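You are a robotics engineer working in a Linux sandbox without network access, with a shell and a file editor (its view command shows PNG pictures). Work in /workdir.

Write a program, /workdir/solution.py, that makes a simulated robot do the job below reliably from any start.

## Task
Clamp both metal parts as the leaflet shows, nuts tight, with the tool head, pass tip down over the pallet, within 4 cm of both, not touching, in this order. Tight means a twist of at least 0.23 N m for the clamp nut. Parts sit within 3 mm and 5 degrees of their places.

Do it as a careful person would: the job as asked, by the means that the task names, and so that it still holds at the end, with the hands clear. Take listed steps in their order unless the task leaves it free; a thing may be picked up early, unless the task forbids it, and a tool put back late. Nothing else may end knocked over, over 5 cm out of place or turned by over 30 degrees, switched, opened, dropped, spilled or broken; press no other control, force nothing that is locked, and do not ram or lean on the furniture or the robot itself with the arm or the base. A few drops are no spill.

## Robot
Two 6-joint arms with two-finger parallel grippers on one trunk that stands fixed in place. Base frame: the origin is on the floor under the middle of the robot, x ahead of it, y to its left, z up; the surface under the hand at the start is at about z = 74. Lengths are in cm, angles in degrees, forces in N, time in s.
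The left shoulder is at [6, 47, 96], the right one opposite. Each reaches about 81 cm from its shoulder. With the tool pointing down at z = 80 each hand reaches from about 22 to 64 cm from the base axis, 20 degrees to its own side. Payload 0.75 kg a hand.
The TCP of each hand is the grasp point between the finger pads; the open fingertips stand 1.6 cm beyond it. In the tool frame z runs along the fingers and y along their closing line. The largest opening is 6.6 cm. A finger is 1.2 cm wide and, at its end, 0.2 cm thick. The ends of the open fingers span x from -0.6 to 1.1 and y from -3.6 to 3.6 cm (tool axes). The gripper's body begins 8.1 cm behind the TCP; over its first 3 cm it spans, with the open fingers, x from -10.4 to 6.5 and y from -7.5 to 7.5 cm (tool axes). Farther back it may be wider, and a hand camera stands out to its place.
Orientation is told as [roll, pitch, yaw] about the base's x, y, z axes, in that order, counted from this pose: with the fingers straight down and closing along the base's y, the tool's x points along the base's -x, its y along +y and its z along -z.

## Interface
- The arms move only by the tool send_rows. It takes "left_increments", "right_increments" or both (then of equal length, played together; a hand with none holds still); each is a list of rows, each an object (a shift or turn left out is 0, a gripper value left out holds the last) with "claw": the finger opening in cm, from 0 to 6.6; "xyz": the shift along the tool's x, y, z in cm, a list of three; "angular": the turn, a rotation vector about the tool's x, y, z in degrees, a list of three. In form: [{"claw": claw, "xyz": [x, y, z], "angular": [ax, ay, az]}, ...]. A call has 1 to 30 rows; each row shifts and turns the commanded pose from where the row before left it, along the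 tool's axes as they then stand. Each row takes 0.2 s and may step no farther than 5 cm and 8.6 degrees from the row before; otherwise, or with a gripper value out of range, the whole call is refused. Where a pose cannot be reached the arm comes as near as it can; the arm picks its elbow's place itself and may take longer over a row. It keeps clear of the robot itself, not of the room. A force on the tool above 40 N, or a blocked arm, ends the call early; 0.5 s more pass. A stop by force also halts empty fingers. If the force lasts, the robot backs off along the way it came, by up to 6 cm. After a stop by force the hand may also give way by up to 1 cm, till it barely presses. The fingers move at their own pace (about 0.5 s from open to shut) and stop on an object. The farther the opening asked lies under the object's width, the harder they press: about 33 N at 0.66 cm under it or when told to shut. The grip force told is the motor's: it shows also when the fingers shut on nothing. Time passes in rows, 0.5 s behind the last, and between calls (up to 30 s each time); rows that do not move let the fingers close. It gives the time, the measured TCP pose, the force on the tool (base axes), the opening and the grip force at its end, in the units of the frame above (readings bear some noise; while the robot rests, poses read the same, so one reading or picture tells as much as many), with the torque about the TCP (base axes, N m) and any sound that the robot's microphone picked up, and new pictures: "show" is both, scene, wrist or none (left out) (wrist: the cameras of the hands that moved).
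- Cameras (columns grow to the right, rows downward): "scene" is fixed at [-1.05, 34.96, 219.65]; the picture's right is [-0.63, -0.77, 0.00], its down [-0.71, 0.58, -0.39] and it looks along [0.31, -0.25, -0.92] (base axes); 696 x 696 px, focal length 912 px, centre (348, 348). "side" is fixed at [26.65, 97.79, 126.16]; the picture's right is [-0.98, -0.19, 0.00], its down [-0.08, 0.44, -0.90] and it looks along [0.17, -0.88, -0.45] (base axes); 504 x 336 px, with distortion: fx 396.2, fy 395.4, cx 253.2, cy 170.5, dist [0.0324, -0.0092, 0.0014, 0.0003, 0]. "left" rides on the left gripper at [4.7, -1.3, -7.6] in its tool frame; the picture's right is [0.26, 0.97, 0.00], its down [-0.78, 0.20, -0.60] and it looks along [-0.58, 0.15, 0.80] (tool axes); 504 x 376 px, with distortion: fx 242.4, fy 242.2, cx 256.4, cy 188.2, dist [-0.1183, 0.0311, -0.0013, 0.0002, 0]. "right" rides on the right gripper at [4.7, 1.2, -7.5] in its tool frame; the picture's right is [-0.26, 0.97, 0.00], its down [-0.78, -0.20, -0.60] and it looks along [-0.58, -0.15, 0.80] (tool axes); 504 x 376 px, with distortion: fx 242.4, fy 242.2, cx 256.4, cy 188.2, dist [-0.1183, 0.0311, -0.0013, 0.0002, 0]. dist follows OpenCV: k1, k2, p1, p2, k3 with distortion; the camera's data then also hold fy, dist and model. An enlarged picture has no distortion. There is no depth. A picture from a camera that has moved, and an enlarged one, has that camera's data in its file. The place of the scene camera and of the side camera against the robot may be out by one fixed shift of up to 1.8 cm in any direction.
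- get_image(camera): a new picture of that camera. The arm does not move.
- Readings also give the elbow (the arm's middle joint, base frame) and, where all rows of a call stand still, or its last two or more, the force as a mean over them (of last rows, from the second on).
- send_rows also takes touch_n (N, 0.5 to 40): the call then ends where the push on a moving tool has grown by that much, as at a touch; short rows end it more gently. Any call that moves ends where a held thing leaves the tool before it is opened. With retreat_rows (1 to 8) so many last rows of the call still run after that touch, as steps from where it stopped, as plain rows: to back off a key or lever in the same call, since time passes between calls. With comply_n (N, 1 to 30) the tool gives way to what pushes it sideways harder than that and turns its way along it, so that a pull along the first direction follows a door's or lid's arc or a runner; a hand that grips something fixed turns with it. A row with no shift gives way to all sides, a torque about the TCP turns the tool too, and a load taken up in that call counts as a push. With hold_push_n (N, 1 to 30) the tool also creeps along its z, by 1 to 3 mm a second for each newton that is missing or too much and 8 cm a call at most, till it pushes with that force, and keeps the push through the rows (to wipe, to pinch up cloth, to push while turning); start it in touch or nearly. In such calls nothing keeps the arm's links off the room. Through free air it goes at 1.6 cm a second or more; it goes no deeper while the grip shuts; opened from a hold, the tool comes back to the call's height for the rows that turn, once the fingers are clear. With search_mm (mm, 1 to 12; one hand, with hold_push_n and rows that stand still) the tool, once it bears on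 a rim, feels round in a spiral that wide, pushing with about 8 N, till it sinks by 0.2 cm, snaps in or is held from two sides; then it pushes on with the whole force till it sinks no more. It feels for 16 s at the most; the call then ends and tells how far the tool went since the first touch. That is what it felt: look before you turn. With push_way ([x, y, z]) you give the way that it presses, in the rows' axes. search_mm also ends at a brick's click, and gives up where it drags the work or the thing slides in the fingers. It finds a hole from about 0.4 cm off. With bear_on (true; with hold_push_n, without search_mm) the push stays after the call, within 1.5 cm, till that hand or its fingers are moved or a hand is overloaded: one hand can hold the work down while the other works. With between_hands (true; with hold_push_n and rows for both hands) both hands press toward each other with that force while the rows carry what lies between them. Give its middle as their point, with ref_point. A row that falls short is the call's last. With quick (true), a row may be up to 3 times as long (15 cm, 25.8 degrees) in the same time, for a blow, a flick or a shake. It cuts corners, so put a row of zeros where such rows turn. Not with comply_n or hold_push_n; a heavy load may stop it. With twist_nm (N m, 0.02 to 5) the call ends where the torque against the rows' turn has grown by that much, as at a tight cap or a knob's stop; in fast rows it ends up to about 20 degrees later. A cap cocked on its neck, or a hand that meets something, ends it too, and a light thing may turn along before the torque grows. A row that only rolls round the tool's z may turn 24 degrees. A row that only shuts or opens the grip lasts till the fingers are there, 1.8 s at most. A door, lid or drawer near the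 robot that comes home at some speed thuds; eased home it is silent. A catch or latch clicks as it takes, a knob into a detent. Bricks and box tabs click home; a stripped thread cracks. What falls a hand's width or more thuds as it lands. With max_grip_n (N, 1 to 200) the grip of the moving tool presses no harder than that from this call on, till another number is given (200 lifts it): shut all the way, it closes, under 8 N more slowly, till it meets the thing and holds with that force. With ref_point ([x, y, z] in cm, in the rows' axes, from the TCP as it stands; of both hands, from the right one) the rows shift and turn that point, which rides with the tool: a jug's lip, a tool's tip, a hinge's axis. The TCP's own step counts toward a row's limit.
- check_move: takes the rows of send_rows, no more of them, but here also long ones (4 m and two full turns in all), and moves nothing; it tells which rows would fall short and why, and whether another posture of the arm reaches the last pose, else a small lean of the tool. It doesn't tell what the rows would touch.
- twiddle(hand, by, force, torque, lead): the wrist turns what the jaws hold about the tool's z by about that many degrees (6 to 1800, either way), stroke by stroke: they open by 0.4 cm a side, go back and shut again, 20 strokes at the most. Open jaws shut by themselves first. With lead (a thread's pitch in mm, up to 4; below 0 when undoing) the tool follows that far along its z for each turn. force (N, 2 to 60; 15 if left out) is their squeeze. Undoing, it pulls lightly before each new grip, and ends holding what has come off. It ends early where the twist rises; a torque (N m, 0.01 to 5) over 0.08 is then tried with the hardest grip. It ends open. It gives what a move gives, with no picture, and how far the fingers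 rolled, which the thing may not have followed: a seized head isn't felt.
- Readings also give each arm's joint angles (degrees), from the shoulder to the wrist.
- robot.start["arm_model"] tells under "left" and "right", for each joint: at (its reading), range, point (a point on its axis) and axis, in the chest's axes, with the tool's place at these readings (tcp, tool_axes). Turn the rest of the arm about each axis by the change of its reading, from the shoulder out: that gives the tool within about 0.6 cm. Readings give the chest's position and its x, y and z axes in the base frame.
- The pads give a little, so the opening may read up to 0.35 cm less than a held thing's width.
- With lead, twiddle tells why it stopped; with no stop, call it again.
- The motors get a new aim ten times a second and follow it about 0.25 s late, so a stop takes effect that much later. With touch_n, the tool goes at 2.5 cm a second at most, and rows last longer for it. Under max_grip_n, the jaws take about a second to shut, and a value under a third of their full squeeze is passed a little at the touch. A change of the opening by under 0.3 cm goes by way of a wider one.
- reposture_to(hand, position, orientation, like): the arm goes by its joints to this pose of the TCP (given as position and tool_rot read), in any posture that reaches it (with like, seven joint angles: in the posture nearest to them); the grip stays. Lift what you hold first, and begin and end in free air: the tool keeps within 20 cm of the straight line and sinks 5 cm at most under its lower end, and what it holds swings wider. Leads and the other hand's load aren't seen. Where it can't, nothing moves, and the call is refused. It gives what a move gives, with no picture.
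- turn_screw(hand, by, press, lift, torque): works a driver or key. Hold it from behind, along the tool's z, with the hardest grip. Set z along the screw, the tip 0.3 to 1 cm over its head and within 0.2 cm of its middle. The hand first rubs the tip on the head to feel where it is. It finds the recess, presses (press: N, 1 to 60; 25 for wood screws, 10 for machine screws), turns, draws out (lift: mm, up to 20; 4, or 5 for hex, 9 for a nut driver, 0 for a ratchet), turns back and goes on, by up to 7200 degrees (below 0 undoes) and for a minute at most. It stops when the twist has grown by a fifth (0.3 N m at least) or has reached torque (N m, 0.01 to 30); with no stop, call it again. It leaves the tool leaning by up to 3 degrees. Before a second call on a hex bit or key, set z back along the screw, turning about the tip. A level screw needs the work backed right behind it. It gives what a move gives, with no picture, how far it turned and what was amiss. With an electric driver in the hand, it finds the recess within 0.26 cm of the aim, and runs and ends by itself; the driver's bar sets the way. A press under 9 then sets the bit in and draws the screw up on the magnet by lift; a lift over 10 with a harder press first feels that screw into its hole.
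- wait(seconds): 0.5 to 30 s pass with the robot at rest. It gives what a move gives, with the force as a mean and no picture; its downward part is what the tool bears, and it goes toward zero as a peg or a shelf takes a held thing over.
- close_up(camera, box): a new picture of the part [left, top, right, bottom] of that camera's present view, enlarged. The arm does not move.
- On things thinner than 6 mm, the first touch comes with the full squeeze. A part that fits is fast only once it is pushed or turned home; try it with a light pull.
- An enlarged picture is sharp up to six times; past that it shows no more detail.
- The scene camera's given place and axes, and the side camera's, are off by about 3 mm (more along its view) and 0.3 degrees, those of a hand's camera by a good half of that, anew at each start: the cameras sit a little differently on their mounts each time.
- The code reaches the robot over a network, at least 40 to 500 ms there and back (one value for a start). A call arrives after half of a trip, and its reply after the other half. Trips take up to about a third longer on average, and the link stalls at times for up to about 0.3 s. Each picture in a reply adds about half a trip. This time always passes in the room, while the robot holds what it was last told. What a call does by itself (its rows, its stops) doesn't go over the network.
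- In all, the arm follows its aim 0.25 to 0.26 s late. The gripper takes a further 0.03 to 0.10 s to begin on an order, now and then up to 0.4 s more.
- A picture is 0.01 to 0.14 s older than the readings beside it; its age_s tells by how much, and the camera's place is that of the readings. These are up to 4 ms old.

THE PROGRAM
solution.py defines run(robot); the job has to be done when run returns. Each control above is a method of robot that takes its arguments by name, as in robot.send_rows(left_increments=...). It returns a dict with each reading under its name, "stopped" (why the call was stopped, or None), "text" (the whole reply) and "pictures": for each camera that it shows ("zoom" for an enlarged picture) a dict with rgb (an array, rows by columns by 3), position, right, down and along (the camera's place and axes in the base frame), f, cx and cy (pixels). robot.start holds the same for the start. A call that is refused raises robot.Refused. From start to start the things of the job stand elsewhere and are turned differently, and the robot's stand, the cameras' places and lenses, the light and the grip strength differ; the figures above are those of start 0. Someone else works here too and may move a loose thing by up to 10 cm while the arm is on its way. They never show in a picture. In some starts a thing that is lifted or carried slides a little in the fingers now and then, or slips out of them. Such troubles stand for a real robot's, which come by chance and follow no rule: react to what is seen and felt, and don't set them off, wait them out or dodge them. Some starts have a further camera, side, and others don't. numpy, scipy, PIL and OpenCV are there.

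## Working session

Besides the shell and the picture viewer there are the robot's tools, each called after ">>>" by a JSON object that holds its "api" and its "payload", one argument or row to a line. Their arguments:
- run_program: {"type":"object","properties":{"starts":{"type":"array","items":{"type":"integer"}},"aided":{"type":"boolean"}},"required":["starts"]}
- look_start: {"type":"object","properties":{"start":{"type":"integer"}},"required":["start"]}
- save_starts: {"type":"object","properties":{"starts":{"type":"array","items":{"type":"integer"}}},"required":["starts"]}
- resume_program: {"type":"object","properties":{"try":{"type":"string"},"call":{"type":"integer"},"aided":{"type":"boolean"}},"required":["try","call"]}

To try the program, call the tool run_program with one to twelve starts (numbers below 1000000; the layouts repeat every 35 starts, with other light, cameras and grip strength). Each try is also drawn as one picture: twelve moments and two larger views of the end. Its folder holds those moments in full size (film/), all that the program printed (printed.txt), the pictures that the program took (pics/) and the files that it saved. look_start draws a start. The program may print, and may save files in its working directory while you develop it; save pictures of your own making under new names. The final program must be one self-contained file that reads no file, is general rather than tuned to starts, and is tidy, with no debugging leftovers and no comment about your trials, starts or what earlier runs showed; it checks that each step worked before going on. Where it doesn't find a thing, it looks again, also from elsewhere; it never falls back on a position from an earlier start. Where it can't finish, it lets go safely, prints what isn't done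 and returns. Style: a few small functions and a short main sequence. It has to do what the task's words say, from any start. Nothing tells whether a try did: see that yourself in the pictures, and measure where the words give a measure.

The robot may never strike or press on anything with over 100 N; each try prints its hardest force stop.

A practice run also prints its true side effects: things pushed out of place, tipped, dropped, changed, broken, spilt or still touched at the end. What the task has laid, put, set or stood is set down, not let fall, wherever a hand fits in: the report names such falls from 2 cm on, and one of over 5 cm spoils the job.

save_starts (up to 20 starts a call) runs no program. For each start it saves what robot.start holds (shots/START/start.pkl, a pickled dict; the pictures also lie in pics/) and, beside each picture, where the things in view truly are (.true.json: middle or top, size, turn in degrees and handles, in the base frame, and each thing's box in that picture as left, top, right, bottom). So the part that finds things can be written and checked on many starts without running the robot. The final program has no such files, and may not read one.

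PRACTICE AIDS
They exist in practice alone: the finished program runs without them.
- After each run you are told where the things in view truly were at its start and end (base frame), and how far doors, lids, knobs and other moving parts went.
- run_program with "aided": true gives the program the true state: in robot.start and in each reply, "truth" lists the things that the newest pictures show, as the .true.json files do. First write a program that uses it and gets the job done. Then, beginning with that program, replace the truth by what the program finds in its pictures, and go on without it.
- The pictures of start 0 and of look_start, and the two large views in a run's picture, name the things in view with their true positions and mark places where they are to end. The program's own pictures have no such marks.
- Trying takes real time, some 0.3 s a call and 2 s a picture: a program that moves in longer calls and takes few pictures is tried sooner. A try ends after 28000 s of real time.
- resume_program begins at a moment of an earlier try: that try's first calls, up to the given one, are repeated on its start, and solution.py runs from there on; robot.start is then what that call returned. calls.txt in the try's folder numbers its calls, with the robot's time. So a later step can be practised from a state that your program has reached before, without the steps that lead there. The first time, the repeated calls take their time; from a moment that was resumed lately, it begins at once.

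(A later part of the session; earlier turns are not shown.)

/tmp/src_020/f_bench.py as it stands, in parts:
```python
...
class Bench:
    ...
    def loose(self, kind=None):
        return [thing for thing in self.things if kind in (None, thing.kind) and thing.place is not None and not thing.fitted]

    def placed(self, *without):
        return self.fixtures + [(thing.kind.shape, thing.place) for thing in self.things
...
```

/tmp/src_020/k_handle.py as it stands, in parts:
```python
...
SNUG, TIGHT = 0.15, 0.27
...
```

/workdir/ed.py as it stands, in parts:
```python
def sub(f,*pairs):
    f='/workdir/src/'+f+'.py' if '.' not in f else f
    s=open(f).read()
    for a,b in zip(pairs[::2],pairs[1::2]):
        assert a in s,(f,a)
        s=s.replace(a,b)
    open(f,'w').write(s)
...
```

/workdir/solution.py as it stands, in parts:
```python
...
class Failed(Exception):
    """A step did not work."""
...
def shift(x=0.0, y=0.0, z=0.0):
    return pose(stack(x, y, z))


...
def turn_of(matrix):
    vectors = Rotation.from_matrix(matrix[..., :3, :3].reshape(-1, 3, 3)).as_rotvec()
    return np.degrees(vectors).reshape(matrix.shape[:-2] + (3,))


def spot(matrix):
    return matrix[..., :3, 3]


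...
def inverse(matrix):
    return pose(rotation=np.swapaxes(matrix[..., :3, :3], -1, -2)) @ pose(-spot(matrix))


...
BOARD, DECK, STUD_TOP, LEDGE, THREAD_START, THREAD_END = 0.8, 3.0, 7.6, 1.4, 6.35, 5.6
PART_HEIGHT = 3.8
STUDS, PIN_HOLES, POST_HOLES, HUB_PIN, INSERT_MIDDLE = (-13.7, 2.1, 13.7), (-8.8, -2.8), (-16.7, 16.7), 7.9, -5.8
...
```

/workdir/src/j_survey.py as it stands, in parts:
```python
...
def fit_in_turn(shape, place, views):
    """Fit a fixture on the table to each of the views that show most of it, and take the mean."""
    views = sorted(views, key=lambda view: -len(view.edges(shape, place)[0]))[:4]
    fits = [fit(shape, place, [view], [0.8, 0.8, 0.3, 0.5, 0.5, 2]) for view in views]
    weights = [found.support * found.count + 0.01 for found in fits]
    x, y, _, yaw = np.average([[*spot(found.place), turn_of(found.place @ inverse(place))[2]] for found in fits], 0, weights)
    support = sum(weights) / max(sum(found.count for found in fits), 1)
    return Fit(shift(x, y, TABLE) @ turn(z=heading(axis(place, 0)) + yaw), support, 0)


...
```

```bash
cd /workdir; sed -n 268,461p src/k_handle.py
```

```text
def sight_seated(bench, arm, thing, seat):
    """Fit the thing in or just over its seat."""
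    sight_pallet_near(bench, arm, frame(thing.middle, 9))
    thing.place = bench.pallet @ seat.place
    view = look_at(bench, arm, thing, 1.0)
    return max((fit_thing(thing.kind, shift(z=z) @ thing.place, view, 0.4, 2) for z in (0, seat.entry / 2, seat.entry)),
               key=lambda found: found.support - 0.05 * distance(found.place, thing.place))


def is_seated(bench, arm, thing, seat):
    """Whether the thing shows in its seat, from here or else from two other sides. A strap may still lie askew."""
    weights = (1, 1, 0 if thing.kind.round else 0.25 if isinstance(thing.kind, Strap) else 1)
    for twist in (60, -60, None):
        found = sight_seated(bench, arm, thing, seat)
        off = inverse(thing.place) @ found.place
        turned = length(turn_of(off) * weights)
        note('SEATED', thing.kind.name, found.support, apply(off, thing.kind.middle) - thing.kind.middle, turn_of(off))
        if found.support > 0.33 and length(apply(off, thing.kind.middle) - thing.kind.middle) < 0.5 and turned < 6:
            return True
        if twist is not None:
            go_and_view(bench, arm, thing.middle, 18, twist)
    if found.support < 0.45:
        raise Failed(f'the {thing.kind.name} is not in its place')
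    thing.place = found.place
    return False


def fit_in(bench, arm, thing, seat):
    """Set the held thing into its seat. A strap is not pressed down, as it would slide along its slot."""
    slotted = isinstance(thing.kind, Strap)
    for _ in range(4):
        carry_over(bench, arm, thing, seat_goal(bench, seat), seat.entry + 3)
        watch_pallet(bench, arm, thing)
        for gap in (1.6, 0.8):
            line_up(bench, arm, thing, seat.place, seat.entry + gap)
        place, outward = bench.pallet @ seat.place, turn(z=heading(spot(arm.tool) - arm.shoulder))[:2, :2]
        lower(arm, thing, place, seat.entry, 0.25 if slotted else -0.9, FEELING @ outward.T)
        sight_held(bench, arm, thing)
        tool, height = arm.tool, (arm.tool @ thing.grip)[2, 3] - place[2, 3]
        note('LOWERED', thing.kind.name, spot(arm.tool @ thing.grip) - spot(place), turn_of(arm.tool @ thing.grip @ inverse(place)), arm.reply[arm.side + '_wrist_force'])
        if height < (0.55 if slotted else seat.entry - 0.45):
            let_go(bench, arm, thing, place)
            thing.fitted = is_seated(bench, arm, thing, seat)
            if thing.fitted and slotted:
                centre_strap(bench, arm, thing, seat, shift(z=-height) @ tool)
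            return thing.fitted
        note('MISSED')
        glide(arm, shift(z=seat.entry + 2 - height) @ tool)
    raise Failed(f'the {thing.kind.name} does not go in')


def centre_strap(bench, arm, strap, seat, tool):
    """Take a strap anew with the tool in this pose, which sets it straight, and shift it till the stud is in the
    middle of its slot."""
    for _ in range(5):
        found = sight_seated(bench, arm, strap, seat)
        off, askew = spot(inverse(strap.place) @ found.place)[0], turn_of(inverse(strap.place) @ found.place)[2]
        note('CENTRE', off, askew)
        if abs(off) < 0.18 and abs(askew) < 2.8:
            return
        travel(arm, backed_off(tool, 3), bench.relief(), claw=opening_for(bench.relief(strap), tool, strap.width))
        if settle(arm, tool, PINCH) < 0.45:
            arm.grip(0)
            goal = pose(-off * axis(strap.place, 0)) @ arm.tool
            for _ in range(4):
                arm.nudge(goal, apply(arm.tool, PINCH))
                if length((apply(arm.tool, PINCH) - apply(goal, PINCH))[:2]) < 0.06:
                    break
        let_go(bench, arm, strap, strap.place)
    print(f'A {strap.kind.name} may lie a little off its place.')


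# ---------------------------------------------------------------- tightening and the tool's pass

NUT_OPENING = 4.2
SNUG, TIGHT = 0.15, 0.27
PADS = np.array([0.25, 0.0, 1.6])


def upright_pose(bench, point, least_lean=0):
    """The arm, and its tool's pose, that points most nearly straight down with the fingertips at a point."""
    leans = np.arange(least_lean, 45, 1.5)
    tips = point + np.outer(0.02 * leans, UP)
    choices = []
    for arm in bench.arms:
        tools = stance(arm, tips, leans) @ pose(-PADS)
        costs = np.maximum(strain(arm, tools), strain(arm, shift(z=3) @ tools)) + leans / 3
        choices.append((costs.min(), arm, tools[costs.argmin()]))
    return min(choices, key=lambda choice: choice[0])[1:]


def take_nut(arm, tool, twist):
    """Take hold of a nut with the last joint at this angle. A hand that has crept off is first set over it anew."""
    if length(apply(arm.tool, (0, 0, 1.6)) - apply(tool, (0, 0, 1.6))) > 0.5:
        arm.roll(0, claw=NUT_OPENING)
        glide(arm, backed_off(tool, 2))
        if settle(arm, tool, PADS) > 0.55:
            raise Failed('the hand does not get at a clamp nut')
        arm.relax()
    arm.roll(twist, claw=NUT_OPENING)
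    arm.grip(0)
    if not 2.2 < arm.width < 3.3:
        raise Failed('the fingers missed a clamp nut')


def turn_nut(arm, twist, step, **options):
    """Turn the held nut till the last joint is at this angle. True if the call's own limit of torque ended that."""
    stopped = arm.roll(twist, step, **options)
    note('stroke', arm.twisting(), arm.width, spot(arm.tool), arm.squeeze, arm.reply[arm.side + '_wrist_force'], stopped and stopped[30:70])
    if stopped and 'torque' not in stopped:
        raise Failed('the hand is stopped at a clamp nut')
    return bool(stopped)


def run_down(arm, tool):
    """Turn a nut stroke by stroke till it is snug, and then bit by bit as hard as the grip allows, or amply hard.

    A leaning hand makes shorter strokes. Tells the twist that it has held against, as a mean over three steps.
    """
    half = np.interp(angle(axis(tool, 2), -UP), (15, 20, 30), (60, 43, 28))
    best, tries = 0, 0
    for _ in range(int(1700 / half)):
        take_nut(arm, tool, -half)
        if turn_nut(arm, half, 11, twist_nm=SNUG) or arm.twisting() > SNUG + 0.1:
            take_nut(arm, tool, -30)
            torques = [0, 0]
            for twist in range(-25, 21, 5):
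                turn_nut(arm, twist, 2)
                torques.append(arm.twisting())
                best = max(best, np.mean(torques[-3:]))
                if best > np.clip(0.0135 * arm.squeeze, TIGHT + 0.02, 0.36):
                    return best
            tries += best > TIGHT
            if tries == 2:
                break
    return best


def sight_nut(bench, arm, nut):
    """See how far down its stud a nut is."""
    sight_pallet_near(bench, arm, frame(nut.middle, 9))
    down = shift(z=TABLE + THREAD_END - nut.place[2, 3]) @ nut.place
    view = look_at(bench, arm, nut, 0.8)
    found = max((fit(NUT.shape, shift(z=z) @ down, [view], [0.07, 0.07, 0.3, 0.3, 0.3, 1]) for z in (0, 0.25, 0.5, 0.75)),
                key=lambda found: found.support)
    note('NUT', found.support, spot(found.place) - spot(down), view=view, items=[(NUT.shape, found.place)])
    if found.support > 0.3:
        nut.place = shift(z=np.clip(found.place[2, 3] - down[2, 3], 0, THREAD_START - THREAD_END)) @ down


def tighten(bench, nut):
    """Turn a nut down till it both feels tight and shows at the end of its way."""
    for _ in range(4):
        arm, tool = upright_pose(bench, stack(*spot(nut.place)[:2], TABLE + THREAD_END + 1.15))
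        note('turning', arm.side, angle(axis(tool, 2), -UP), arm.joints(arm.misreading.reading(tool)), spot(tool))
        grasp, twist = inverse(bench.pallet) @ tool, 0
        take_turn(bench, arm)
        try:
            travel(arm, backed_off(tool, 4), bench.relief(), claw=NUT_OPENING)
            watch_pallet(bench, arm)
            glide(arm, backed_off(bench.pallet @ grasp, 2.5))
            sight_pallet(bench, arm, points=frame(nut.middle, 8))
            twist = run_down(arm, bench.pallet @ grasp)
            note('TWIST', twist)
        except Failed as trouble:
            retry(trouble)
        arm.roll(0, claw=NUT_OPENING)
        rise(arm, 2.5)
        rise(arm, 2, OPEN)
        sight_nut(bench, arm, nut)
        down = nut.place[2, 3] < TABLE + THREAD_END + 0.3
        if down and twist > TIGHT:
            return
    if not down:
        raise Failed('a clamp nut does not run down')
    print('A clamp nut is down, but it did not feel tight.')


def pass_over(bench, arm, tool):
    """Pass the held tool head, tip down, just over both metal parts, a little higher over the nut between them."""
    places = sorted(PASS, key=lambda place: length(spot(bench.pallet @ place) - arm.shoulder))
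    carry_over(bench, arm, tool, pass_goal(bench, places), 4)
    watch_pallet(bench, arm, tool)
    for place in places:
        for gap in (2.5, 1.0):
            line_up(bench, arm, tool, place, gap)
        lower(arm, tool, bench.pallet @ place, -2, 0.2)
        sight_held(bench, arm, tool)
        tip = inverse(bench.pallet) @ arm.tool @ tool.grip
        note('TIP', spot(tip) - spot(place), angle(axis(tip, 2), UP))
        if distance(tip, place) > 0.8 or angle(axis(tip, 2), UP) > 10:
            raise Failed('the tool head did not get over a part')
        hover(bench, arm, tool, bench.pallet @ place, 2.5)
    return True
```

```bash
cd /workdir; f(){ echo "=== $1"; awk -F'[][ ]' -v a=$2 -v b=$3 '$2>=a && $2<=b' runs/020_start$1/log.txt | grep -v "  low \|stroke\|survey\|blob" | cut -c1-170; }; f 42 1105 1160; f 51 1126 1150; f 51 1204 1270; f 96 1438 1460; f 37 280 375
```

```text
=== 42
[1106 1807s] held tool head 0.61 0.61 150 [-0.00 -0.01 -0.00] [ 0.03 -0.01  0.06]  #326
[1109 1817s] held tool head 0.58 0.58 136 [-0.04  0.03  0.23] [-0.31  0.26 -0.55]  #327
[1111 1819s] held tool head 0.62 0.62 138 [ 0.03 -0.02  0.04] [0.06 0.44 0.12]  #328
[1115 1824s] down [0.07 0.18 0.01] [ 0.56 -0.25 -0.20]
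[1119 1829s] thing tool head 0.31 173 [-0.00 -0.06 -0.96] [-4.31 -2.33  2.19] #329
[1119 1829s] TROUBLE the tool head is not where it was
[1122 1834s] SAVED
[1122 1834s] HOME [-33.36  19.77  -1.39] 124.62 12.26
[1122 1834s] PLAN tool head [30.16 -4.57 76.08] 0.98 12.26 right 38.54 None
[1124 1840s] thing tool head 0.66 223 [-0.05 -0.15 -0.29] [-1.40 -1.02  0.07] #332
[1126 1843s] thing tool head 0.62 214 [ 0.01 -0.02 -0.03] [-0.16 -0.11 -0.02] #333
[1131 1849s] settled [-0.01 -0.14 -0.43] [-0.06 -0.31  0.50] 
[1131 1849s] TROUBLE does not get at tool head
[1132 1851s] PLAN tool head [30.11 -4.70 76.04] 0.98 13.92 right 40.47 None
[1134 1859s] thing tool head 0.76 133 [ 0.12 -0.23 -0.69] [-1.52 -1.23 -0.17] #334
[1136 1862s] thing tool head 0.70 163 [-0.08  0.15  0.24] [ 0.34  0.25 -0.11] #335
[1141 1868s] settled [ 0.02 -0.05 -0.39] [ 0.13 -0.13  0.32] 
[1142 1870s] gripped 4.48 4.60 26.30
[1145 1879s] held tool head 0.64 0.64 162 [ 0.13 -0.03 -0.10] [0.08 1.52 0.19]  #336
[1148 1890s] held tool head 0.63 0.63 163 [-0.00 -0.01 -0.01] [ 0.04 -0.20  0.08]  #337
[1150 1896s] held tool head 0.61 0.61 163 [-0.04  0.03 -0.04] [-0.10 -0.60 -0.24]  #338
[1155 1902s] down [ 0.17  0.12 -0.17] [ 1.28 -1.20  0.49]
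[1159 1907s] thing tool head 0.62 119 [-0.49 -0.12 -1.60] [ 8.24 -2.07  8.07] #339
[1160 1913s] cpu 104.81
=== 51
[1129 1930s] pallet right 0.93 99 [0.17 0.00 0.01] [-0.04 -0.00  0.53] #315
[1130 1930s] NUT 0.56 [-0.02 -0.03  0.12] #316
[1130 1930s] SAVED
[1130 1930s] PLAN tool head [ 48.13 -32.02  77.18] 0.86 10.45 right 5.19 [ 33.00 -12.30  76.30]
[1132 1940s] thing tool head 0.20 217 [ 1.51  0.07 -0.05] [-0.14  0.19  2.42] #317
[1132 1940s] TROUBLE the tool head is not where it was
[1134 1945s] PLAN tool head [ 49.95 -31.85  77.07] 0.93 11.10 right 22.96 [28.85 -6.82 76.30]
[1136 1952s] thing tool head 0.72 162 [ 0.14  0.03 -0.22] [0.79 0.14 0.13] #319
[1138 1954s] thing tool head 0.72 171 [ 0.02 -0.10  0.20] [-0.62 -0.09 -0.17] #320
[1143 1962s] settled [-0.17  0.02 -0.14] [ 0.13 -0.13  0.05] 
[1144 1963s] gripped 4.51 4.60 30.30
[1146 1965s] held tool head 0.62 0.62 170 [ 0.03 -0.00 -0.11] [-0.09  0.16 -0.21]  #321
[1148 1971s] held tool head 0.60 0.60 170 [-0.00 -0.01  0.02] [-0.02 -0.23 -0.03]  #322
[1150 1973s] held tool head 0.53 0.53 174 [-0.01 -0.01  0.05] [-0.05 -0.20 -0.11]  #323
=== 51
[1205 2055s] held tool head 0.61 0.61 143 [-0.01  0.01 -0.00] [ 0.01 -0.09  0.01]  #341
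[1208 2064s] held tool head 0.59 0.59 145 [-0.01 -0.04  0.01] [-0.17 -0.22 -0.26]  #342
[1210 2067s] held tool head 0.58 0.58 146 [-0.00  0.01 -0.01] [-0.17 -0.15 -0.32]  #343
[1215 2073s] down [ 0.13 -0.23 -0.07] [-0.58  0.13  0.93]
[1219 2078s] thing tool head 0.67 172 [-0.42  0.26  0.04] [ 0.05  0.03 -0.08] #344
[1219 2078s] SAVED
[1219 2078s] HOME [-20.98  32.03  -0.50] 37.94 1.39
[1219 2078s] PLAN tool head [33.78 -0.78 76.34] 0.93 1.39 right 21.24 None
[1222 2090s] thing tool head 0.76 169 [-0.24  0.15 -0.66] [ 2.37 -1.59 -0.05] #345
[1224 2093s] thing tool head 0.66 178 [ 0.06 -0.04  0.04] [ 0.19 -0.10  0.30] #346
[1228 2098s] settled [-0.01  0.04 -0.07] [-0.04  0.26 -0.01] 
[1229 2100s] gripped 4.54 4.60 29.70
[1231 2102s] held tool head 0.56 0.56 176 [ 0.09 -0.03 -0.12] [0.03 1.08 0.11]  #347
[1233 2107s] held tool head 0.66 0.66 177 [ 0.02  0.01 -0.07] [0.07 0.20 0.16]  #348
[1235 2110s] held tool head 0.60 0.60 174 [ 0.02  0.01 -0.01] [0.01 0.34 0.01]  #349
[1238 2114s] down [0.31 0.15 0.29] [-1.36 -1.45 -0.09]
[1242 2119s] thing tool head 0.28 132 [-1.93 -1.47  0.81] [-4.41 -0.45 -1.87] #350
[1242 2119s] TROUBLE the tool head is not where it was
[1244 2123s] PLAN tool head [ 48.43 -31.98  77.00] 1.02 1.81 right 25.03 None
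[1246 2129s] thing tool head 0.68 162 [0.15 0.06 0.27] [-1.83 -0.26  0.07] #352
[1248 2132s] thing tool head 0.70 172 [ 0.02 -0.05  0.04] [-0.17 -0.02 -0.06] #353
[1253 2138s] settled [ 0.04 -0.03 -0.02] [-0.02 -0.20 -0.02] 
[1254 2140s] gripped 4.48 4.60 30.00
[1256 2142s] held tool head 0.63 0.63 164 [ 0.08 -0.01 -0.08] [-0.08  0.18 -0.17]  #354
[1258 2144s] held tool head 0.64 0.64 164 [ 0.00 -0.01  0.00] [0.04 0.02 0.09]  #355
[1260 2146s] held tool head 0.62 0.62 164 [-0.01 -0.01  0.02] [-0.04 -0.06 -0.08]  #356
[1265 2153s] down [ 0.18  0.07 -0.01] [ 0.18 -0.29 -0.05]
[1269 2158s] thing tool head 0.72 164 [-0.12  0.17 -0.08] [ 0.04 -0.02  0.32] #357
[1270 2163s] cpu 126.93
=== 96
[1439 2587s] held tool head 0.72 0.72 153 [ 0.00  0.00 -0.00] [-0.00 -0.02 -0.01]  #376
[1439 2587s] DRAW IN [ 41.81  54.73  47.36  59.58  33.17 111.95] [  0   0  -5 -20  80 -40] 1.19 1.00
[1445 2616s] held tool head 0.66 0.66 153 [-0.01 -0.02  0.02] [-0.03  0.02 -0.04]  #377
[1447 2619s] held tool head 0.62 0.62 150 [ 0.01  0.01 -0.02] [0.02 0.16 0.04]  #378
[1452 2625s] down [0.20 0.06 0.22] [ 0.09 -0.16  0.24]
[1456 2631s] thing tool head 0.31 177 [ 0.79  0.69 -1.46] [-3.45  5.10 -5.81] #379
[1456 2631s] TROUBLE the tool head is not where it was
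[1459 2635s] SAVED
[1459 2635s] HOME [ 1.08  0.30 -1.84] 16.02 inf
[1460 2641s] cpu 147.47
=== 37
[283 418s] held hub blank 0.61 0.61 240 [ 0.10 -0.00 -0.28] [-0.01 -0.32 -0.00]  #132
[283 418s] LOWERED hub blank [ 0.05 -0.06  0.01] [-0.38  0.07 -0.18] [-9.1, 11.6, 20.0]
[287 423s] pallet left 0.84 262 [-0.06 -0.02  0.03] [-0.05  0.02 -0.13] #133
[288 423s] thing hub blank 0.65 282 [-0.04 -0.03  0.00] [0.21 0.49 0.19] #134
[288 423s] thing hub blank 0.65 282 [-0.04 -0.03 -0.59] [0.21 0.48 0.21] #135
[288 423s] thing hub blank 0.58 281 [-0.02 -0.03 -1.11] [ 0.23 -0.00 -0.13] #136
[288 423s] SEATED hub blank 0.65 [-0.04  0.02  0.00] [ 0.48 -0.22  0.19]
[288 423s] SAVED
[288 423s] PLAN heel post [31.32 39.28 76.06] 0.83 1.18 left 14.95 None
[290 428s] thing heel post 0.86 126 [-0.28  0.04  0.01] [-1.22 -2.94  0.05] #137
[292 431s] thing heel post 0.80 122 [0.11 0.03 0.01] [ 0.09 -3.28  1.13] #138
[295 436s] settled [-0.02  0.01 -0.04] [ 0.14 -0.02  0.03] 
[296 437s] gripped 2.04 2.20 32.10
[298 440s] held heel post 0.83 0.62 98 [ 0.08 -0.00 -0.05] [0.06 6.13 0.02] LOOSE #139
[298 440s] TROUBLE the heel post lies badly in the hand
[300 442s] held heel post 0.84 0.84 98 [ 0.00 -0.00 -0.01] [-0.03  0.02 -0.01]  #140
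[302 444s] held heel post 0.83 0.83 98 [ 0.00 -0.00 -0.00] [-0.01  0.02 -0.00]  #141
[311 456s] down [-0.01  0.02 -0.74] [0.00 0.49 0.09]
[315 461s] thing heel post 0.68 123 [ 0.43 -0.08 -0.28] [ 0.20 -5.84  0.47] #142
[315 461s] PLAN heel post [47.32 44.22 76.06] 0.83 1.19 left 14.85 None
[318 465s] thing heel post 0.90 122 [ 0.10 -0.02 -0.02] [ 0.01 -5.00 -0.07] #143
[320 468s] thing heel post 0.67 122 [0.13 0.01 0.01] [ 0.42 -2.64  0.41] #144
[323 473s] settled [-0.01  0.00 -0.11] [-0.31  0.09  0.04] 
[324 474s] gripped 2.06 2.20 31.60
[326 477s] held heel post 0.86 0.60 100 [ 0.16  0.01 -0.09] [-0.20  7.68 -0.06] LOOSE #145
[326 477s] TROUBLE the heel post lies badly in the hand
[328 479s] held heel post 0.88 0.88 100 [ 0.00 -0.00  0.00] [-0.03  0.02 -0.01]  #146
[330 482s] held heel post 0.86 0.86 100 [ 0.00  0.00 -0.00] [-0.03  0.01 -0.01]  #147
[335 489s] down [ 0.32  0.02 -0.03] [-0.33 -0.60  0.04]
[339 494s] thing heel post 0.65 121 [0.45 0.05 0.16] [ 1.55 -8.83  0.64] #148
[339 494s] PLAN heel post [31.30 39.31 76.10] 0.83 1.52 left 8.63 None
[342 498s] thing heel post 0.68 121 [ 0.13  0.02 -0.11] [ 0.73 -0.91  0.68] #149
[344 501s] thing heel post 0.55 119 [0.08 0.22 0.12] [ 2.20 -2.31  6.61] #150
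[348 507s] settled [ 0.03 -0.05 -0.07] [-0.46  0.03  0.12] 
[349 509s] gripped 2.06 2.20 31.30
[351 511s] held heel post 0.78 0.31 102 [ 0.15  0.01 -0.04] [ 1.25 14.23  0.32] LOOSE #151
[351 511s] TROUBLE the heel post lies badly in the hand
[353 514s] held heel post 0.78 0.66 106 [ 0.03  0.00 -0.05] [-2.61  0.05 -0.24] LOOSE #152
[355 516s] held heel post 0.76 0.76 106 [-0.00  0.00  0.00] [-0.06  0.00 -0.01]  #153
[367 532s] down [ 0.04  0.01 -0.71] [ 0.31  0.70 -0.20]
[371 537s] thing heel post 0.27 123 [-1.30 -0.26 -0.60] [0.04 0.10 0.57] #154
[371 537s] rival 0.16 heel post 0.56 [-1.47 -0.28 -0.20] -0.00
[371 537s] PLAN heel post [47.94 44.23 76.11] 0.83 1.74 left 9.25 None
[374 546s] thing heel post 0.60 131 [-0.66 -0.04 -0.36] [ 0.64 12.88  3.09] #155
[374 546s] rival 0.57 heel post 0.86 [-0.35 -0.01 -0.05] 1.00
[374 546s] PLAN heel post [47.59 44.22 76.06] 0.86 1.27 left 14.87 None
```

```bash
cd /workdir; sed -n 1,267p src/k_handle.py
```

```text
# ---------------------------------------------------------------- taking and leaving things

def look_at(bench, arm, thing, margin):
    """A picture of a thing, which knows what else stands in it."""
    return arm.look(frame(thing.middle, max(thing.kind.radius, 2.5) + margin), bench.blockers(-0.2, thing))


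def fit_thing(kind, place, view, off, tilt):
    """Fit a thing that may be this far from a pose, and tilted by so much."""
    found = fit_roughly_known(kind.shape, place, view, [off, off, 0.3, tilt, tilt, 8],
                              off * view.f / length(apply(place, kind.middle) - view.eye), WIDE_REACHES)
    note('thing', kind.name, found.support, found.count, spot(found.place) - spot(place), turn_of(found.place @ inverse(place)), view=view, items=[(kind.shape, found.place)])
    return found


def shows_crease(view, place):
    """Whether the picture has a step of tone where the bevel begins on a strap in this pose."""
    points = apply(place, stack(np.linspace(1.0, 2.2, 25)[:, None], np.linspace(-0.9, 0.9, 13)[None], 1.2))
    seen = view.sees(points.reshape(-1, 3)).reshape(25, 13).all(0)
    tones = view.sample(view.tones, view.project(points))[:, seen]
    steps = tones[4:] - tones[:-4]
    return seen.sum() > 4 and length(np.median(steps[4:-4] - (steps[:-8] + steps[8:]) / 2, 1)).max() > 0.06


def tell_face(view, strap):
    """Take a strap that lies flat to be face up if its bevel shows or has shown, and else to be on its back."""
    kind = strap.kind
    face_up = strap.place if strap.place[2, 2] > 0 else strap.place @ kind.over
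    strap.bevel_seen |= shows_crease(view, face_up) or shows_crease(view, face_up @ kind.end_for_end)
    strap.place = face_up if strap.bevel_seen else face_up @ kind.over
    note('FACE', strap.bevel_seen)


def recognise(bench, arm, thing):
    """Make sure from close by that the thing is there and rests as it was taken to, and correct its pose."""
    view = look_at(bench, arm, thing, 1.6)
    thing.looks += 1
    fits = [fit_thing(thing.kind, place, view, 1.6, 4) for place in thing.kind.twins(thing.place)]
    found = max(fits, key=lambda found: found.support + 0.03 * thing.looks * (found is fits[0]))
    if found.support < 0.62 and thing.kind is not TOOL:
        rival = identify(bench, view, np.array([*thing.middle[:2], bench.floor.level(thing.middle)]))
        mine = likeness(view, unexplained(bench, view), thing.kind, found)
        note('rival', mine, *((rival.kind.name, rival.likeness, rival.middle - thing.middle, rival.place[2, 2]) if rival else ()))
        if rival and rival.likeness > mine + 0.12 and overlap(rival, thing):
            bench.things[bench.things.index(thing)] = rival
            return False
    if found.support < 0.33:
        raise Failed(f'the {thing.kind.name} is not where it was')
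    before, thing.place = thing.place, found.place
    if isinstance(thing.kind, Strap) and thing.kind in bench.fallen and abs(thing.place[2, 2]) > 0.8:
        tell_face(view, thing)
    return length(thing.middle - apply(before, thing.kind.middle)) < 1.2 and turn_between(before, thing.place) < 12


def holds(arm, thing):
    return thing.grip is not None and abs(arm.width - thing.width) < 0.45 and arm.squeeze > 8


def sight_held(bench, arm, thing):
    """Look at the thing in the hand, and correct its pose there if it has clearly slid or swung."""
    if not holds(arm, thing):
        raise Failed(f'the {thing.kind.name} slipped out')
    shape, grip = thing.kind.shape, thing.grip
    middle = apply(arm.tool @ grip, thing.kind.middle)
    view = arm.look(frame(middle, max(thing.kind.radius, 2.5) + 0.5), [(PALLET, bench.pallet, -0.1)]).within(arm.tool)
    stayed = fit(shape, grip, [view], [0.1, 0.04, 0.1, 0.3, 0.5, 0.3], PINCH)
    slides = shift(*np.mgrid[-0.9:1:0.15, :1, -0.9:1:0.15].reshape(3, -1))
    starts = [best_move(shape, about(PINCH, stack(0, 0, 0, 0, tilt, 0)) @ grip, view, slides) for tilt in range(-36, 37, 6)]
    starts = [grip] + [place for _, place in sorted(starts, key=lambda start: -start[0])[:4]]

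    def merit(found):
        change = 0.003 * turn_between(found.place, grip) + 0.08 * length(apply(found.place @ inverse(grip), PINCH) - PINCH)
        return found.support * min(1, found.count / max(stayed.count, 1)) ** 0.5 - change - 0.04 * (found is not stayed)

    found = max([stayed] + [fit(shape, start, [view], [0.3, 0.08, 0.25, 1, 6, 1], PINCH, WIDE_REACHES) for start in starts],
                key=merit)
    note('held', thing.kind.name, found.support, stayed.support, found.count, apply(found.place @ inverse(grip), PINCH) - PINCH, turn_of(found.place @ inverse(grip)), '' if found is stayed else 'LOOSE', view=view, items=[(shape, found.place)])
    if found.support > 0.35:
        thing.grip = found.place


def squared(kind, grip):
    """The pose in the hand after the closing fingers have turned the thing square and centred it."""
    if kind.round:
        now = axis(grip, 2)
        wanted = unit(now * (1, 0, 1))
    else:
        now = axis(grip, 1 + np.abs(grip[1, 1:3]).argmax())
        wanted = np.array([0, np.sign(now[1]), 0])
    grip = about(PINCH, np.r_[0, 0, 0, np.degrees(np.cross(now, wanted))]) @ grip
    return shift(y=-apply(grip, kind.middle)[1]) @ grip


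def opening_for(relief, tool, width):
    """The opening with the most room round a thing that keeps the fingers off its neighbours."""
    openings = np.minimum(width + np.array([1.8, 1.4, 1.0, 0.6]), OPEN)
    room = np.array([relief.clearance(tool, opening) for opening in openings])
    return openings[np.argmax(room >= min(0, room.max() - 0.1))]


def moved_along(tool, motion):
    """The tool's pose with its pinch moved along with a thing, and turned with it about the upright only."""
    pinch = apply(tool, PINCH)
    return about(pinch, np.r_[apply(motion, pinch) - pinch, 0, 0, turn_of(motion)[2]]) @ tool


def reach_for(bench, thing, move):
    """Set the open fingers down by the thing. False if it turns out to need another plan."""
    arm, planned = move.arm, inverse(thing.place)
    opening = opening_for(bench.relief(thing), move.tool, move.width)
    take_turn(bench, arm)
    travel(arm, backed_off(move.tool, 5.5), bench.relief(), claw=OPEN)
    if not recognise(bench, arm, thing):
        return False
    glide(arm, backed_off(moved_along(move.tool, thing.place @ planned), 2.5), claw=opening)
    found = fit_thing(thing.kind, thing.place, look_at(bench, arm, thing, 0.5), 0.5, 2)
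    if found.support < 0.3:
        raise Failed(f'the {thing.kind.name} is not where it was')
    thing.place = found.place
    if settle(arm, moved_along(move.tool, thing.place @ planned), PINCH) < 0.45:
        return True
    note('TROUBLE does not get at', thing.kind.name)
    bench.misses.append(move.tool)
    rise(arm, 3)
    return False


def pick(bench, thing, move):
    """Take the thing up, with the fingers set down by it, and learn how it lies in the hand."""
    arm, opening = move.arm, move.arm.width
    grip = squared(thing.kind, inverse(arm.tool) @ thing.place)
    arm.grip(0)
    note('gripped', arm.width, move.width, arm.reply[arm.side + '_finger_force'])
    if not move.width - 0.55 < arm.width < move.width + 0.35:
        arm.grip(opening)
        raise Failed(f'the fingers missed the {thing.kind.name}')
    bench.homes.setdefault(thing.kind, thing.place)
    thing.source, thing.place, thing.grip, thing.width = thing.place, None, grip, arm.width
    arm.weight = thing.kind.weight
    glide(arm, shift(z=3.6) @ arm.tool)
    sight_held(bench, arm, thing)


def holding_costs(arm, thing, goal, relief):
    """The cost of holding the thing at the goal as it lies in the hand, for each of its symmetries."""
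    tools = np.array(goal.places)[:, None] @ thing.kind.symmetries @ inverse(thing.grip)
    limits = goal.headroom, goal.most_lean + 12, goal.most_slope + 12, goal.easy_slope
    widths = np.full(len(thing.kind.symmetries), thing.width)
    return np.max([tool_costs(arm, thing.kind, shift(z=0.2) @ row, widths, relief, *limits) for row in tools], 0)


def carry_over(bench, arm, thing, goal, height):
    """Carry the held thing to this height over the goal, turned in the way that suits the arm best."""
    for _ in range(3):
        costs = holding_costs(arm, thing, goal, bench.relief())
        if not np.isfinite(costs.min()):
            raise Failed(f'the {thing.kind.name} lies badly in the hand')
        grip = thing.grip = thing.grip @ inverse(thing.kind.symmetries[costs.argmin()])
        travel(arm, shift(z=height) @ goal.places[0] @ inverse(grip), bench.relief(), apply(grip, thing.kind.points))
        sight_held(bench, arm, thing)
        if turn_between(grip, thing.grip) < 5:
            return


def hover(bench, arm, thing, place, gap):
    """Bring the held thing to this height over a pose close by, and see how it lies in the hand."""
    tool = shift(z=0.2) @ place @ inverse(thing.grip)
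    if not np.isfinite(tool_costs(arm, thing.kind, tool[None], np.array([thing.width]), bench.relief(), gap, 90)[0]):
        raise Failed(f'the {thing.kind.name} has slid too far in the hand')
    glide(arm, shift(z=gap) @ place @ inverse(thing.grip))
    sight_held(bench, arm, thing)


def lower(arm, thing, place, entry, floor, offsets=()):
    """Ease the held thing down to a pose, kept over its middle, till it bears lightly on something.

    entry is the height at which it meets its hole or pin, and floor the one that it goes no lower than. Where it
    is held up, it feels for the way on at the offsets.
    """
    offset, offsets, waits = np.zeros(2), list(offsets), 0
    for _ in range(60):
        point = spot(arm.tool @ thing.grip)
        *miss, height = point - spot(place)
        note('  low', point - spot(place), arm.push())
        if arm.push() > 0.8:
            if height < 0.35 or not offsets:
                return
            offset, step = offsets.pop(0), 0
        elif (0.05 < height - entry < 0.45 or height < floor + 0.25) and length(miss - offset) > 0.06 and waits < 3:
            step, waits = 0, waits + 1
        elif height < floor:
            return
        else:
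            step, waits = np.clip(min(abs(height - entry), height - floor) - 0.2, 0.2, 0.45), max(waits - 2, 0)
        if arm.nudge(shift(*offset, height - step) @ place @ inverse(thing.grip), point):
            return


def let_go(bench, arm, thing, place):
    """Ease the pressure, open the fingers and draw them off."""
    thing.place, thing.grip = place, None
    if arm.push() > 0.4:
        arm.relax()
    arm.grip(opening_for(bench.relief(thing), arm.tool, arm.width + 0.2))
    rise(arm, 4)


def put_down(bench, arm, thing, place):
    carry_over(bench, arm, thing, Goal([place]), 3)
    hover(bench, arm, thing, place, 1)
    lower(arm, thing, place, -2, -0.7)
    reached = arm.tool @ thing.grip
    if reached[2, 3] > place[2, 3] + 1.5:
        rise(arm, 2)
        raise Failed(f'the {thing.kind.name} does not get down')
    note('down', spot(reached) - spot(place), turn_of(reached @ inverse(place)))
    let_go(bench, arm, thing, shift(z=place[2, 3] - reached[2, 3]) @ reached)
    if isinstance(thing.kind, Strap) and 0.2 < place[2, 2] < 0.8:
        seek_anew(bench, thing, thing.middle)
    else:
        recognise(bench, arm, thing)
    return True


def set_aside(bench, arm, thing, *liked):
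    """Put the held thing down: in one of the liked poses if the arm can do that, or else on a free spot."""
    relief, liked = bench.relief(), [*liked, thing.source]
    places = liked + [place for middle in (spot(arm.tool)[:2], (36, 22 * arm.sign))
                      for place in stopovers(bench, thing.kind, relief, thing.kind.rests[:2], middle, 5)]
    costs = np.array([holding_costs(arm, thing, Goal([place]), relief).min() + 4 * (abs(place[2, 2]) < 0.8)
                      for place in places])
    costs[:len(liked)] -= 3 * np.arange(len(liked), 0, -1)
    for k in np.argsort(costs)[:3]:
        try:
            return put_down(bench, arm, thing, places[k])
        except Failed as trouble:
            retry(trouble)
            if not holds(arm, thing):
                raise
    unload(bench, arm, thing)
    raise Failed(f'the {thing.kind.name} could not be set down as it should rest')


def unload(bench, arm, thing):
    """Feel down to a free spot with the held thing as it hangs, and let go of it there."""
    points = apply(thing.grip, thing.kind.points)
    point = free_spots(bench, bench.relief(), 2, (36, 22 * arm.sign), 1)[0]
    travel(arm, stance(arm, point + (points[:, 2].max() + 3) * UP), bench.relief(), points)
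    place = shift(z=-3) @ arm.tool @ thing.grip
    lower(arm, thing, place, -4, -3)
    let_go(bench, arm, thing, place)


# ---------------------------------------------------------------- fitting things to the pallet

FEELING = 0.22 * np.array([(-1, 0), (-0.5, 0.87), (0.5, 0.87), (1, 0), (0.5, -0.87), (-0.5, -0.87), (-1, 0), (0, 0)])


def line_up(bench, arm, thing, place, gap):
    """Bring the held thing to this height over a pose in the pallet's frame, and see where both truly are."""
    hover(bench, arm, thing, bench.pallet @ place, gap)
    sight_pallet_near(bench, arm, frame(spot(bench.pallet @ place), 5.5 + thing.kind.radius), thing)
    note('lined', spot(arm.tool @ thing.grip) - spot(bench.pallet @ place), turn_of(arm.tool @ thing.grip @ inverse(bench.pallet @ place)))
```

```bash
cd /workdir; python3 - <<'E'
from ed import *
sub('src/f_bench.py',"""        return [thing for thing in self.things if kind in (None, thing.kind) and thing.place is not None and not thing.fitted]
""","""        return [thing for thing in self.things
                if kind in (None, thing.kind) and thing.place is not None and not thing.fitted]
""")
sub('src/j_survey.py',"""    x, y, _, yaw = np.average([[*spot(found.place), turn_of(found.place @ inverse(place))[2]] for found in fits], 0, weights)
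""","""    results = [[*spot(found.place), turn_of(found.place @ inverse(place))[2]] for found in fits]
    x, y, _, yaw = np.average(results, 0, weights)
""")
E
python3 strip.py; grep -nE "#|print\(|open\(|import |pickle|os\." solution.py | cut -c1-150
```

```text
2523 lines; long: []
unused run
unused arg rests_after fallen
6:import copy
7:import functools
8:import itertools
9:from dataclasses import dataclass, replace
11:import cv2
12:import numpy as np
13:from scipy.optimize import lsq_linear
14:from scipy.spatial import ConvexHull
15:from scipy.spatial.transform import Rotation
27:    print(f'Trying anew, as {trouble}.')
30:# ---------------------------------------------------------------- poses
114:# ---------------------------------------------------------------- shapes
192:# ---------------------------------------------------------------- the things of the job
316:# ---------------------------------------------------------------- pictures and fitting
555:# ---------------------------------------------------------------- arms
859:# ---------------------------------------------------------------- the bench and moving over it
1124:# ---------------------------------------------------------------- finding the pallet and learning the hands
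1253:# ---------------------------------------------------------------- the loose things and how to hold them
1403:# ---------------------------------------------------------------- choosing hands, grasps and stops on the way
1547:# ---------------------------------------------------------------- finding the boards, the leaflet and the things
1857:# ---------------------------------------------------------------- taking and leaving things
2102:# ---------------------------------------------------------------- fitting things to the pallet
2178:    print(f'A {strap.kind.name} may lie a little off its place.')
2181:# ---------------------------------------------------------------- tightening and the tool's pass
2280:    print('A clamp nut is down, but it did not feel tight.')
2300:# ---------------------------------------------------------------- drawing things to where a hand gets at them
2399:# ---------------------------------------------------------------- the job
2509:            print(f'The {arm.side} hand is not withdrawn: {trouble}.')
2521:            print(f'Stopped: {trouble}. Not done: {", ".join(name for name, _ in steps[done:])}.')
```

```bash
cd /workdir; grep -n "PASS" src/*.py | cut -c1-200; ls runs/020_start48 | head -20; head -5 runs/020_start48/calls.txt | cut -c1-200; grep -n "def twisting" -A6 src/e_arm.py
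```

```text
src/h_kinds.py:139:PASS = [shift(x, 0, DECK + PART_HEIGHT + 1.4) for x in (INSERT_MIDDLE, HUB_PIN)]
src/i_plan.py:143:def pass_goal(bench, places=PASS):
src/k_handle.py:448:    places = sorted(PASS, key=lambda place: length(spot(bench.pallet @ place) - arm.shoulder))
calls.pkl
calls.txt
dbg
film
film.png
log.txt
pics
printed.txt
solution.py
state
1 3.4 s send_rows
2 4.9 s send_rows
3 5.0 s close_up
4 8.1 s send_rows
5 8.2 s close_up
244:    def twisting(self):
245-        """The torque, in N m, that the hand puts on what it turns clockwise."""
246-        return -dot(self.reply[self.side + '_wrist_torque'], axis(self.read, 2))
247-
248-    def relax(self):
249-        self.slack = np.zeros(6)
250-        self.play([self.aim_to_stay()] * 2)
```

```bash
cd /workdir; python3 - <<'E'
from ed import *
sub('src/h_kinds.py',"PASS = [shift(x, 0, DECK + PART_HEIGHT + 1.4) for x in (INSERT_MIDDLE, HUB_PIN)]",
"PASS = [shift(x, 0, DECK + PART_HEIGHT + 1.4) for x in (INSERT_MIDDLE, HUB_PIN)]")
sub('src/k_handle.py',"""        if down and twist > TIGHT:
            return
""","""        if down and twist > TIGHT:
            print(f'A clamp nut is down and tight, with {twist:.2f} N m.')
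            return
""","""            raise Failed('the tool head did not get over a part')
""","""            raise Failed('the tool head did not get over a part')
        print(f'The tip has passed {tip[2, 3] - DECK - PART_HEIGHT:.1f} cm over a part.')
""")
E
python3 strip.py; cp -r src /tmp/src_021; cp solution.py /tmp/solution_021.py
```

```text
2525 lines; long: []
unused run
unused arg rests_after fallen
```

>>> {"api": "run_program", "payload": {
  "starts": [48]
}}

```text
start 48: the program ran to its end; ended at 1754 s after 1181 calls; force stops 0; side effects: none; picture: runs/022_start48/film.png
truly, at the start (base frame, cm): pallet middle [49.4, -0.9, 77.8], turned -94.0 degrees; dowel pin middle [55.0, 36.9, 76.1], turned 115.0 degrees; dowel pin middle [49.3, 41.9, 76.1], turned 53.0 degrees; tread insert middle [44.4, 31.6, 76.7], turned -96.0 degrees; hub blank middle [57.8, 26.4, 76.7], turned 14.0 degrees; heel post middle [33.7, 38.8, 76.1], turned 59.0 degrees; heel post middle [64.7, 42.0, 75.3], turned -15.0 degrees; long strap middle [35.8, -19.2, 75.0], turned -79.0 degrees; long strap middle [45.0, -35.1, 75.5], turned -116.0 degrees; short strap middle [62.4, -16.9, 74.6], turned -85.0 degrees; clamp nut middle [36.3, -29.0, 76.1], turned 140.0 degrees; clamp nut middle [68.0, -25.8, 75.3], turned -163.0 degrees; clamp nut middle [59.7, -40.7, 76.1], turned -47.0 degrees; tool head middle [54.8, -33.5, 77.1], turned -89.0 degrees; clamp board middle [49.6, -32.2, 77.3], turned -91.0 degrees; workpiece board middle [46.5, 32.9, 75.0], turned -96.0 degrees
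truly, at the end (base frame, cm): pallet middle [49.6, -1.0, 77.8], turned -94.0 degrees; dowel pin middle [50.3, 7.7, 76.9], turned 121.0 degrees; dowel pin middle [49.9, 1.7, 76.9], turned 158.0 degrees; tread insert middle [50.1, 4.7, 78.9], turned 86.0 degrees; hub blank middle [49.1, -8.9, 78.9], turned -49.0 degrees; heel post middle [50.9, 15.6, 77.1], turned -15.0 degrees; heel post middle [48.4, -17.6, 77.1], turned -50.0 degrees; long strap middle [48.6, -15.1, 79.0], turned 86.0 degrees; long strap middle [50.7, 13.2, 79.0], turned -94.0 degrees; short strap middle [49.5, -3.2, 79.0], turned -95.0 degrees; clamp nut middle [50.6, 12.6, 80.9], turned 165.0 degrees; clamp nut middle [48.6, -14.7, 80.9], turned 82.0 degrees; clamp nut middle [49.5, -3.1, 80.9], turned -54.0 degrees; tool head middle [55.0, -35.8, 77.1], turned -91.0 degrees; workpiece board middle [46.5, 32.9, 75.0], turned -96.0 degrees; clamp board middle [49.6, -32.2, 77.3], turned -91.0 degrees
A clamp nut is down and tight, with 0.37 N m.
Trying anew, as the hand does not get at a clamp nut.
A clamp nut is down and tight, with 0.41 N m.
A clamp nut is down and tight, with 0.43 N m.
The tip has passed 1.6 cm over a part.
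The tip has passed 1.3 cm over a part.
```

```bash
cd /workdir; ls -d runs/02[12]*; stat -c '%y %n' runs/022_start48/solution.py runs/022_start48/film.png runs/021*/* 2>/dev/null | head; for s in 96 94 69 37 35 36 38 42 43 46 48 51; do echo $s $(stat -c '%y' runs/020_start$s/solution.py | cut -c12-19) $(stat -c '%y' runs/020_start$s/dbg/001.jpg | cut -c12-19) $(stat -c '%y' runs/020_start$s/film.png | cut -c12-19); done
```

```text
runs/022_start48
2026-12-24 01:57:24.166792386 +0000 runs/022_start48/solution.py
1970-01-01 00:00:00.000000000 +0000 runs/022_start48/film.png
96 00:04:37 00:05:07 00:00:00
94 00:03:31 00:03:53 00:00:00
69 00:04:45 00:05:10 00:00:00
37 00:02:11 00:02:40 00:00:00
35 00:02:11 00:02:38 00:00:00
36 00:02:12 00:02:41 00:00:00
38 00:03:37 00:04:04 00:00:00
42 00:04:44 00:05:12 00:00:00
43 00:03:29 00:03:58 00:00:00
46 00:04:49 00:05:15 00:00:00
48 00:02:11 00:02:41 00:00:00
51 00:03:34 00:03:58 00:00:00
```

```bash
cd /workdir; for s in 96 94 69 37 35 36 38 42 43 46 48 51; do echo $s $(stat -c '%y' runs/020_start$s/log.txt | cut -c12-19); done; ls -la --time-style=full-iso runs/022_start48 | cut -c30-; ls --time-style=full-iso -l runs/022_start48/pics | sed -n '2p;$p'; ps aux --sort=-%cpu | head -4 | cut -c1-150
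```

```text
96 01:43:38
94 01:25:16
69 01:22:34
37 01:30:18
35 01:24:40
36 01:19:42
38 01:26:12
42 01:26:20
43 01:25:03
46 01:21:40
48 00:55:04
51 01:30:33

 4096 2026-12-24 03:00:29.861671804 +0000 .
 4096 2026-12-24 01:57:24.161554755 +0000 ..
26115 1970-01-01 00:00:00.000000000 +0000 calls.txt
 4096 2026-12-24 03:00:29.405671790 +0000 film
89665 1970-01-01 00:00:00.000000000 +0000 film.png
20480 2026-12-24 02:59:15.193373152 +0000 pics
  270 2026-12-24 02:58:23.369667893 +0000 printed.txt
22522 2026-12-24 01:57:24.166792386 +0000 solution.py
-rw-r--r-- 1 agent agent    272 1970-01-01 00:00:00.000000000 +0000 000_left.json
-rw-r--r-- 1 agent agent 254695 1970-01-01 00:00:00.000000000 +0000 877_zoom.png
USER       PID %CPU %MEM    VSZ   RSS TTY      STAT START   TIME COMMAND
root     11411  0.5  0.0      0     0 ?        I    Dec23   1:24 [kdamond.0]
root         1  0.5  0.3  67288 14728 ?        S<Ll Dec23   6:13 /process_api --firecracker-init --addr 0.0.0.0:2024 --max-ws-buffer-size 32768 --bloc
```

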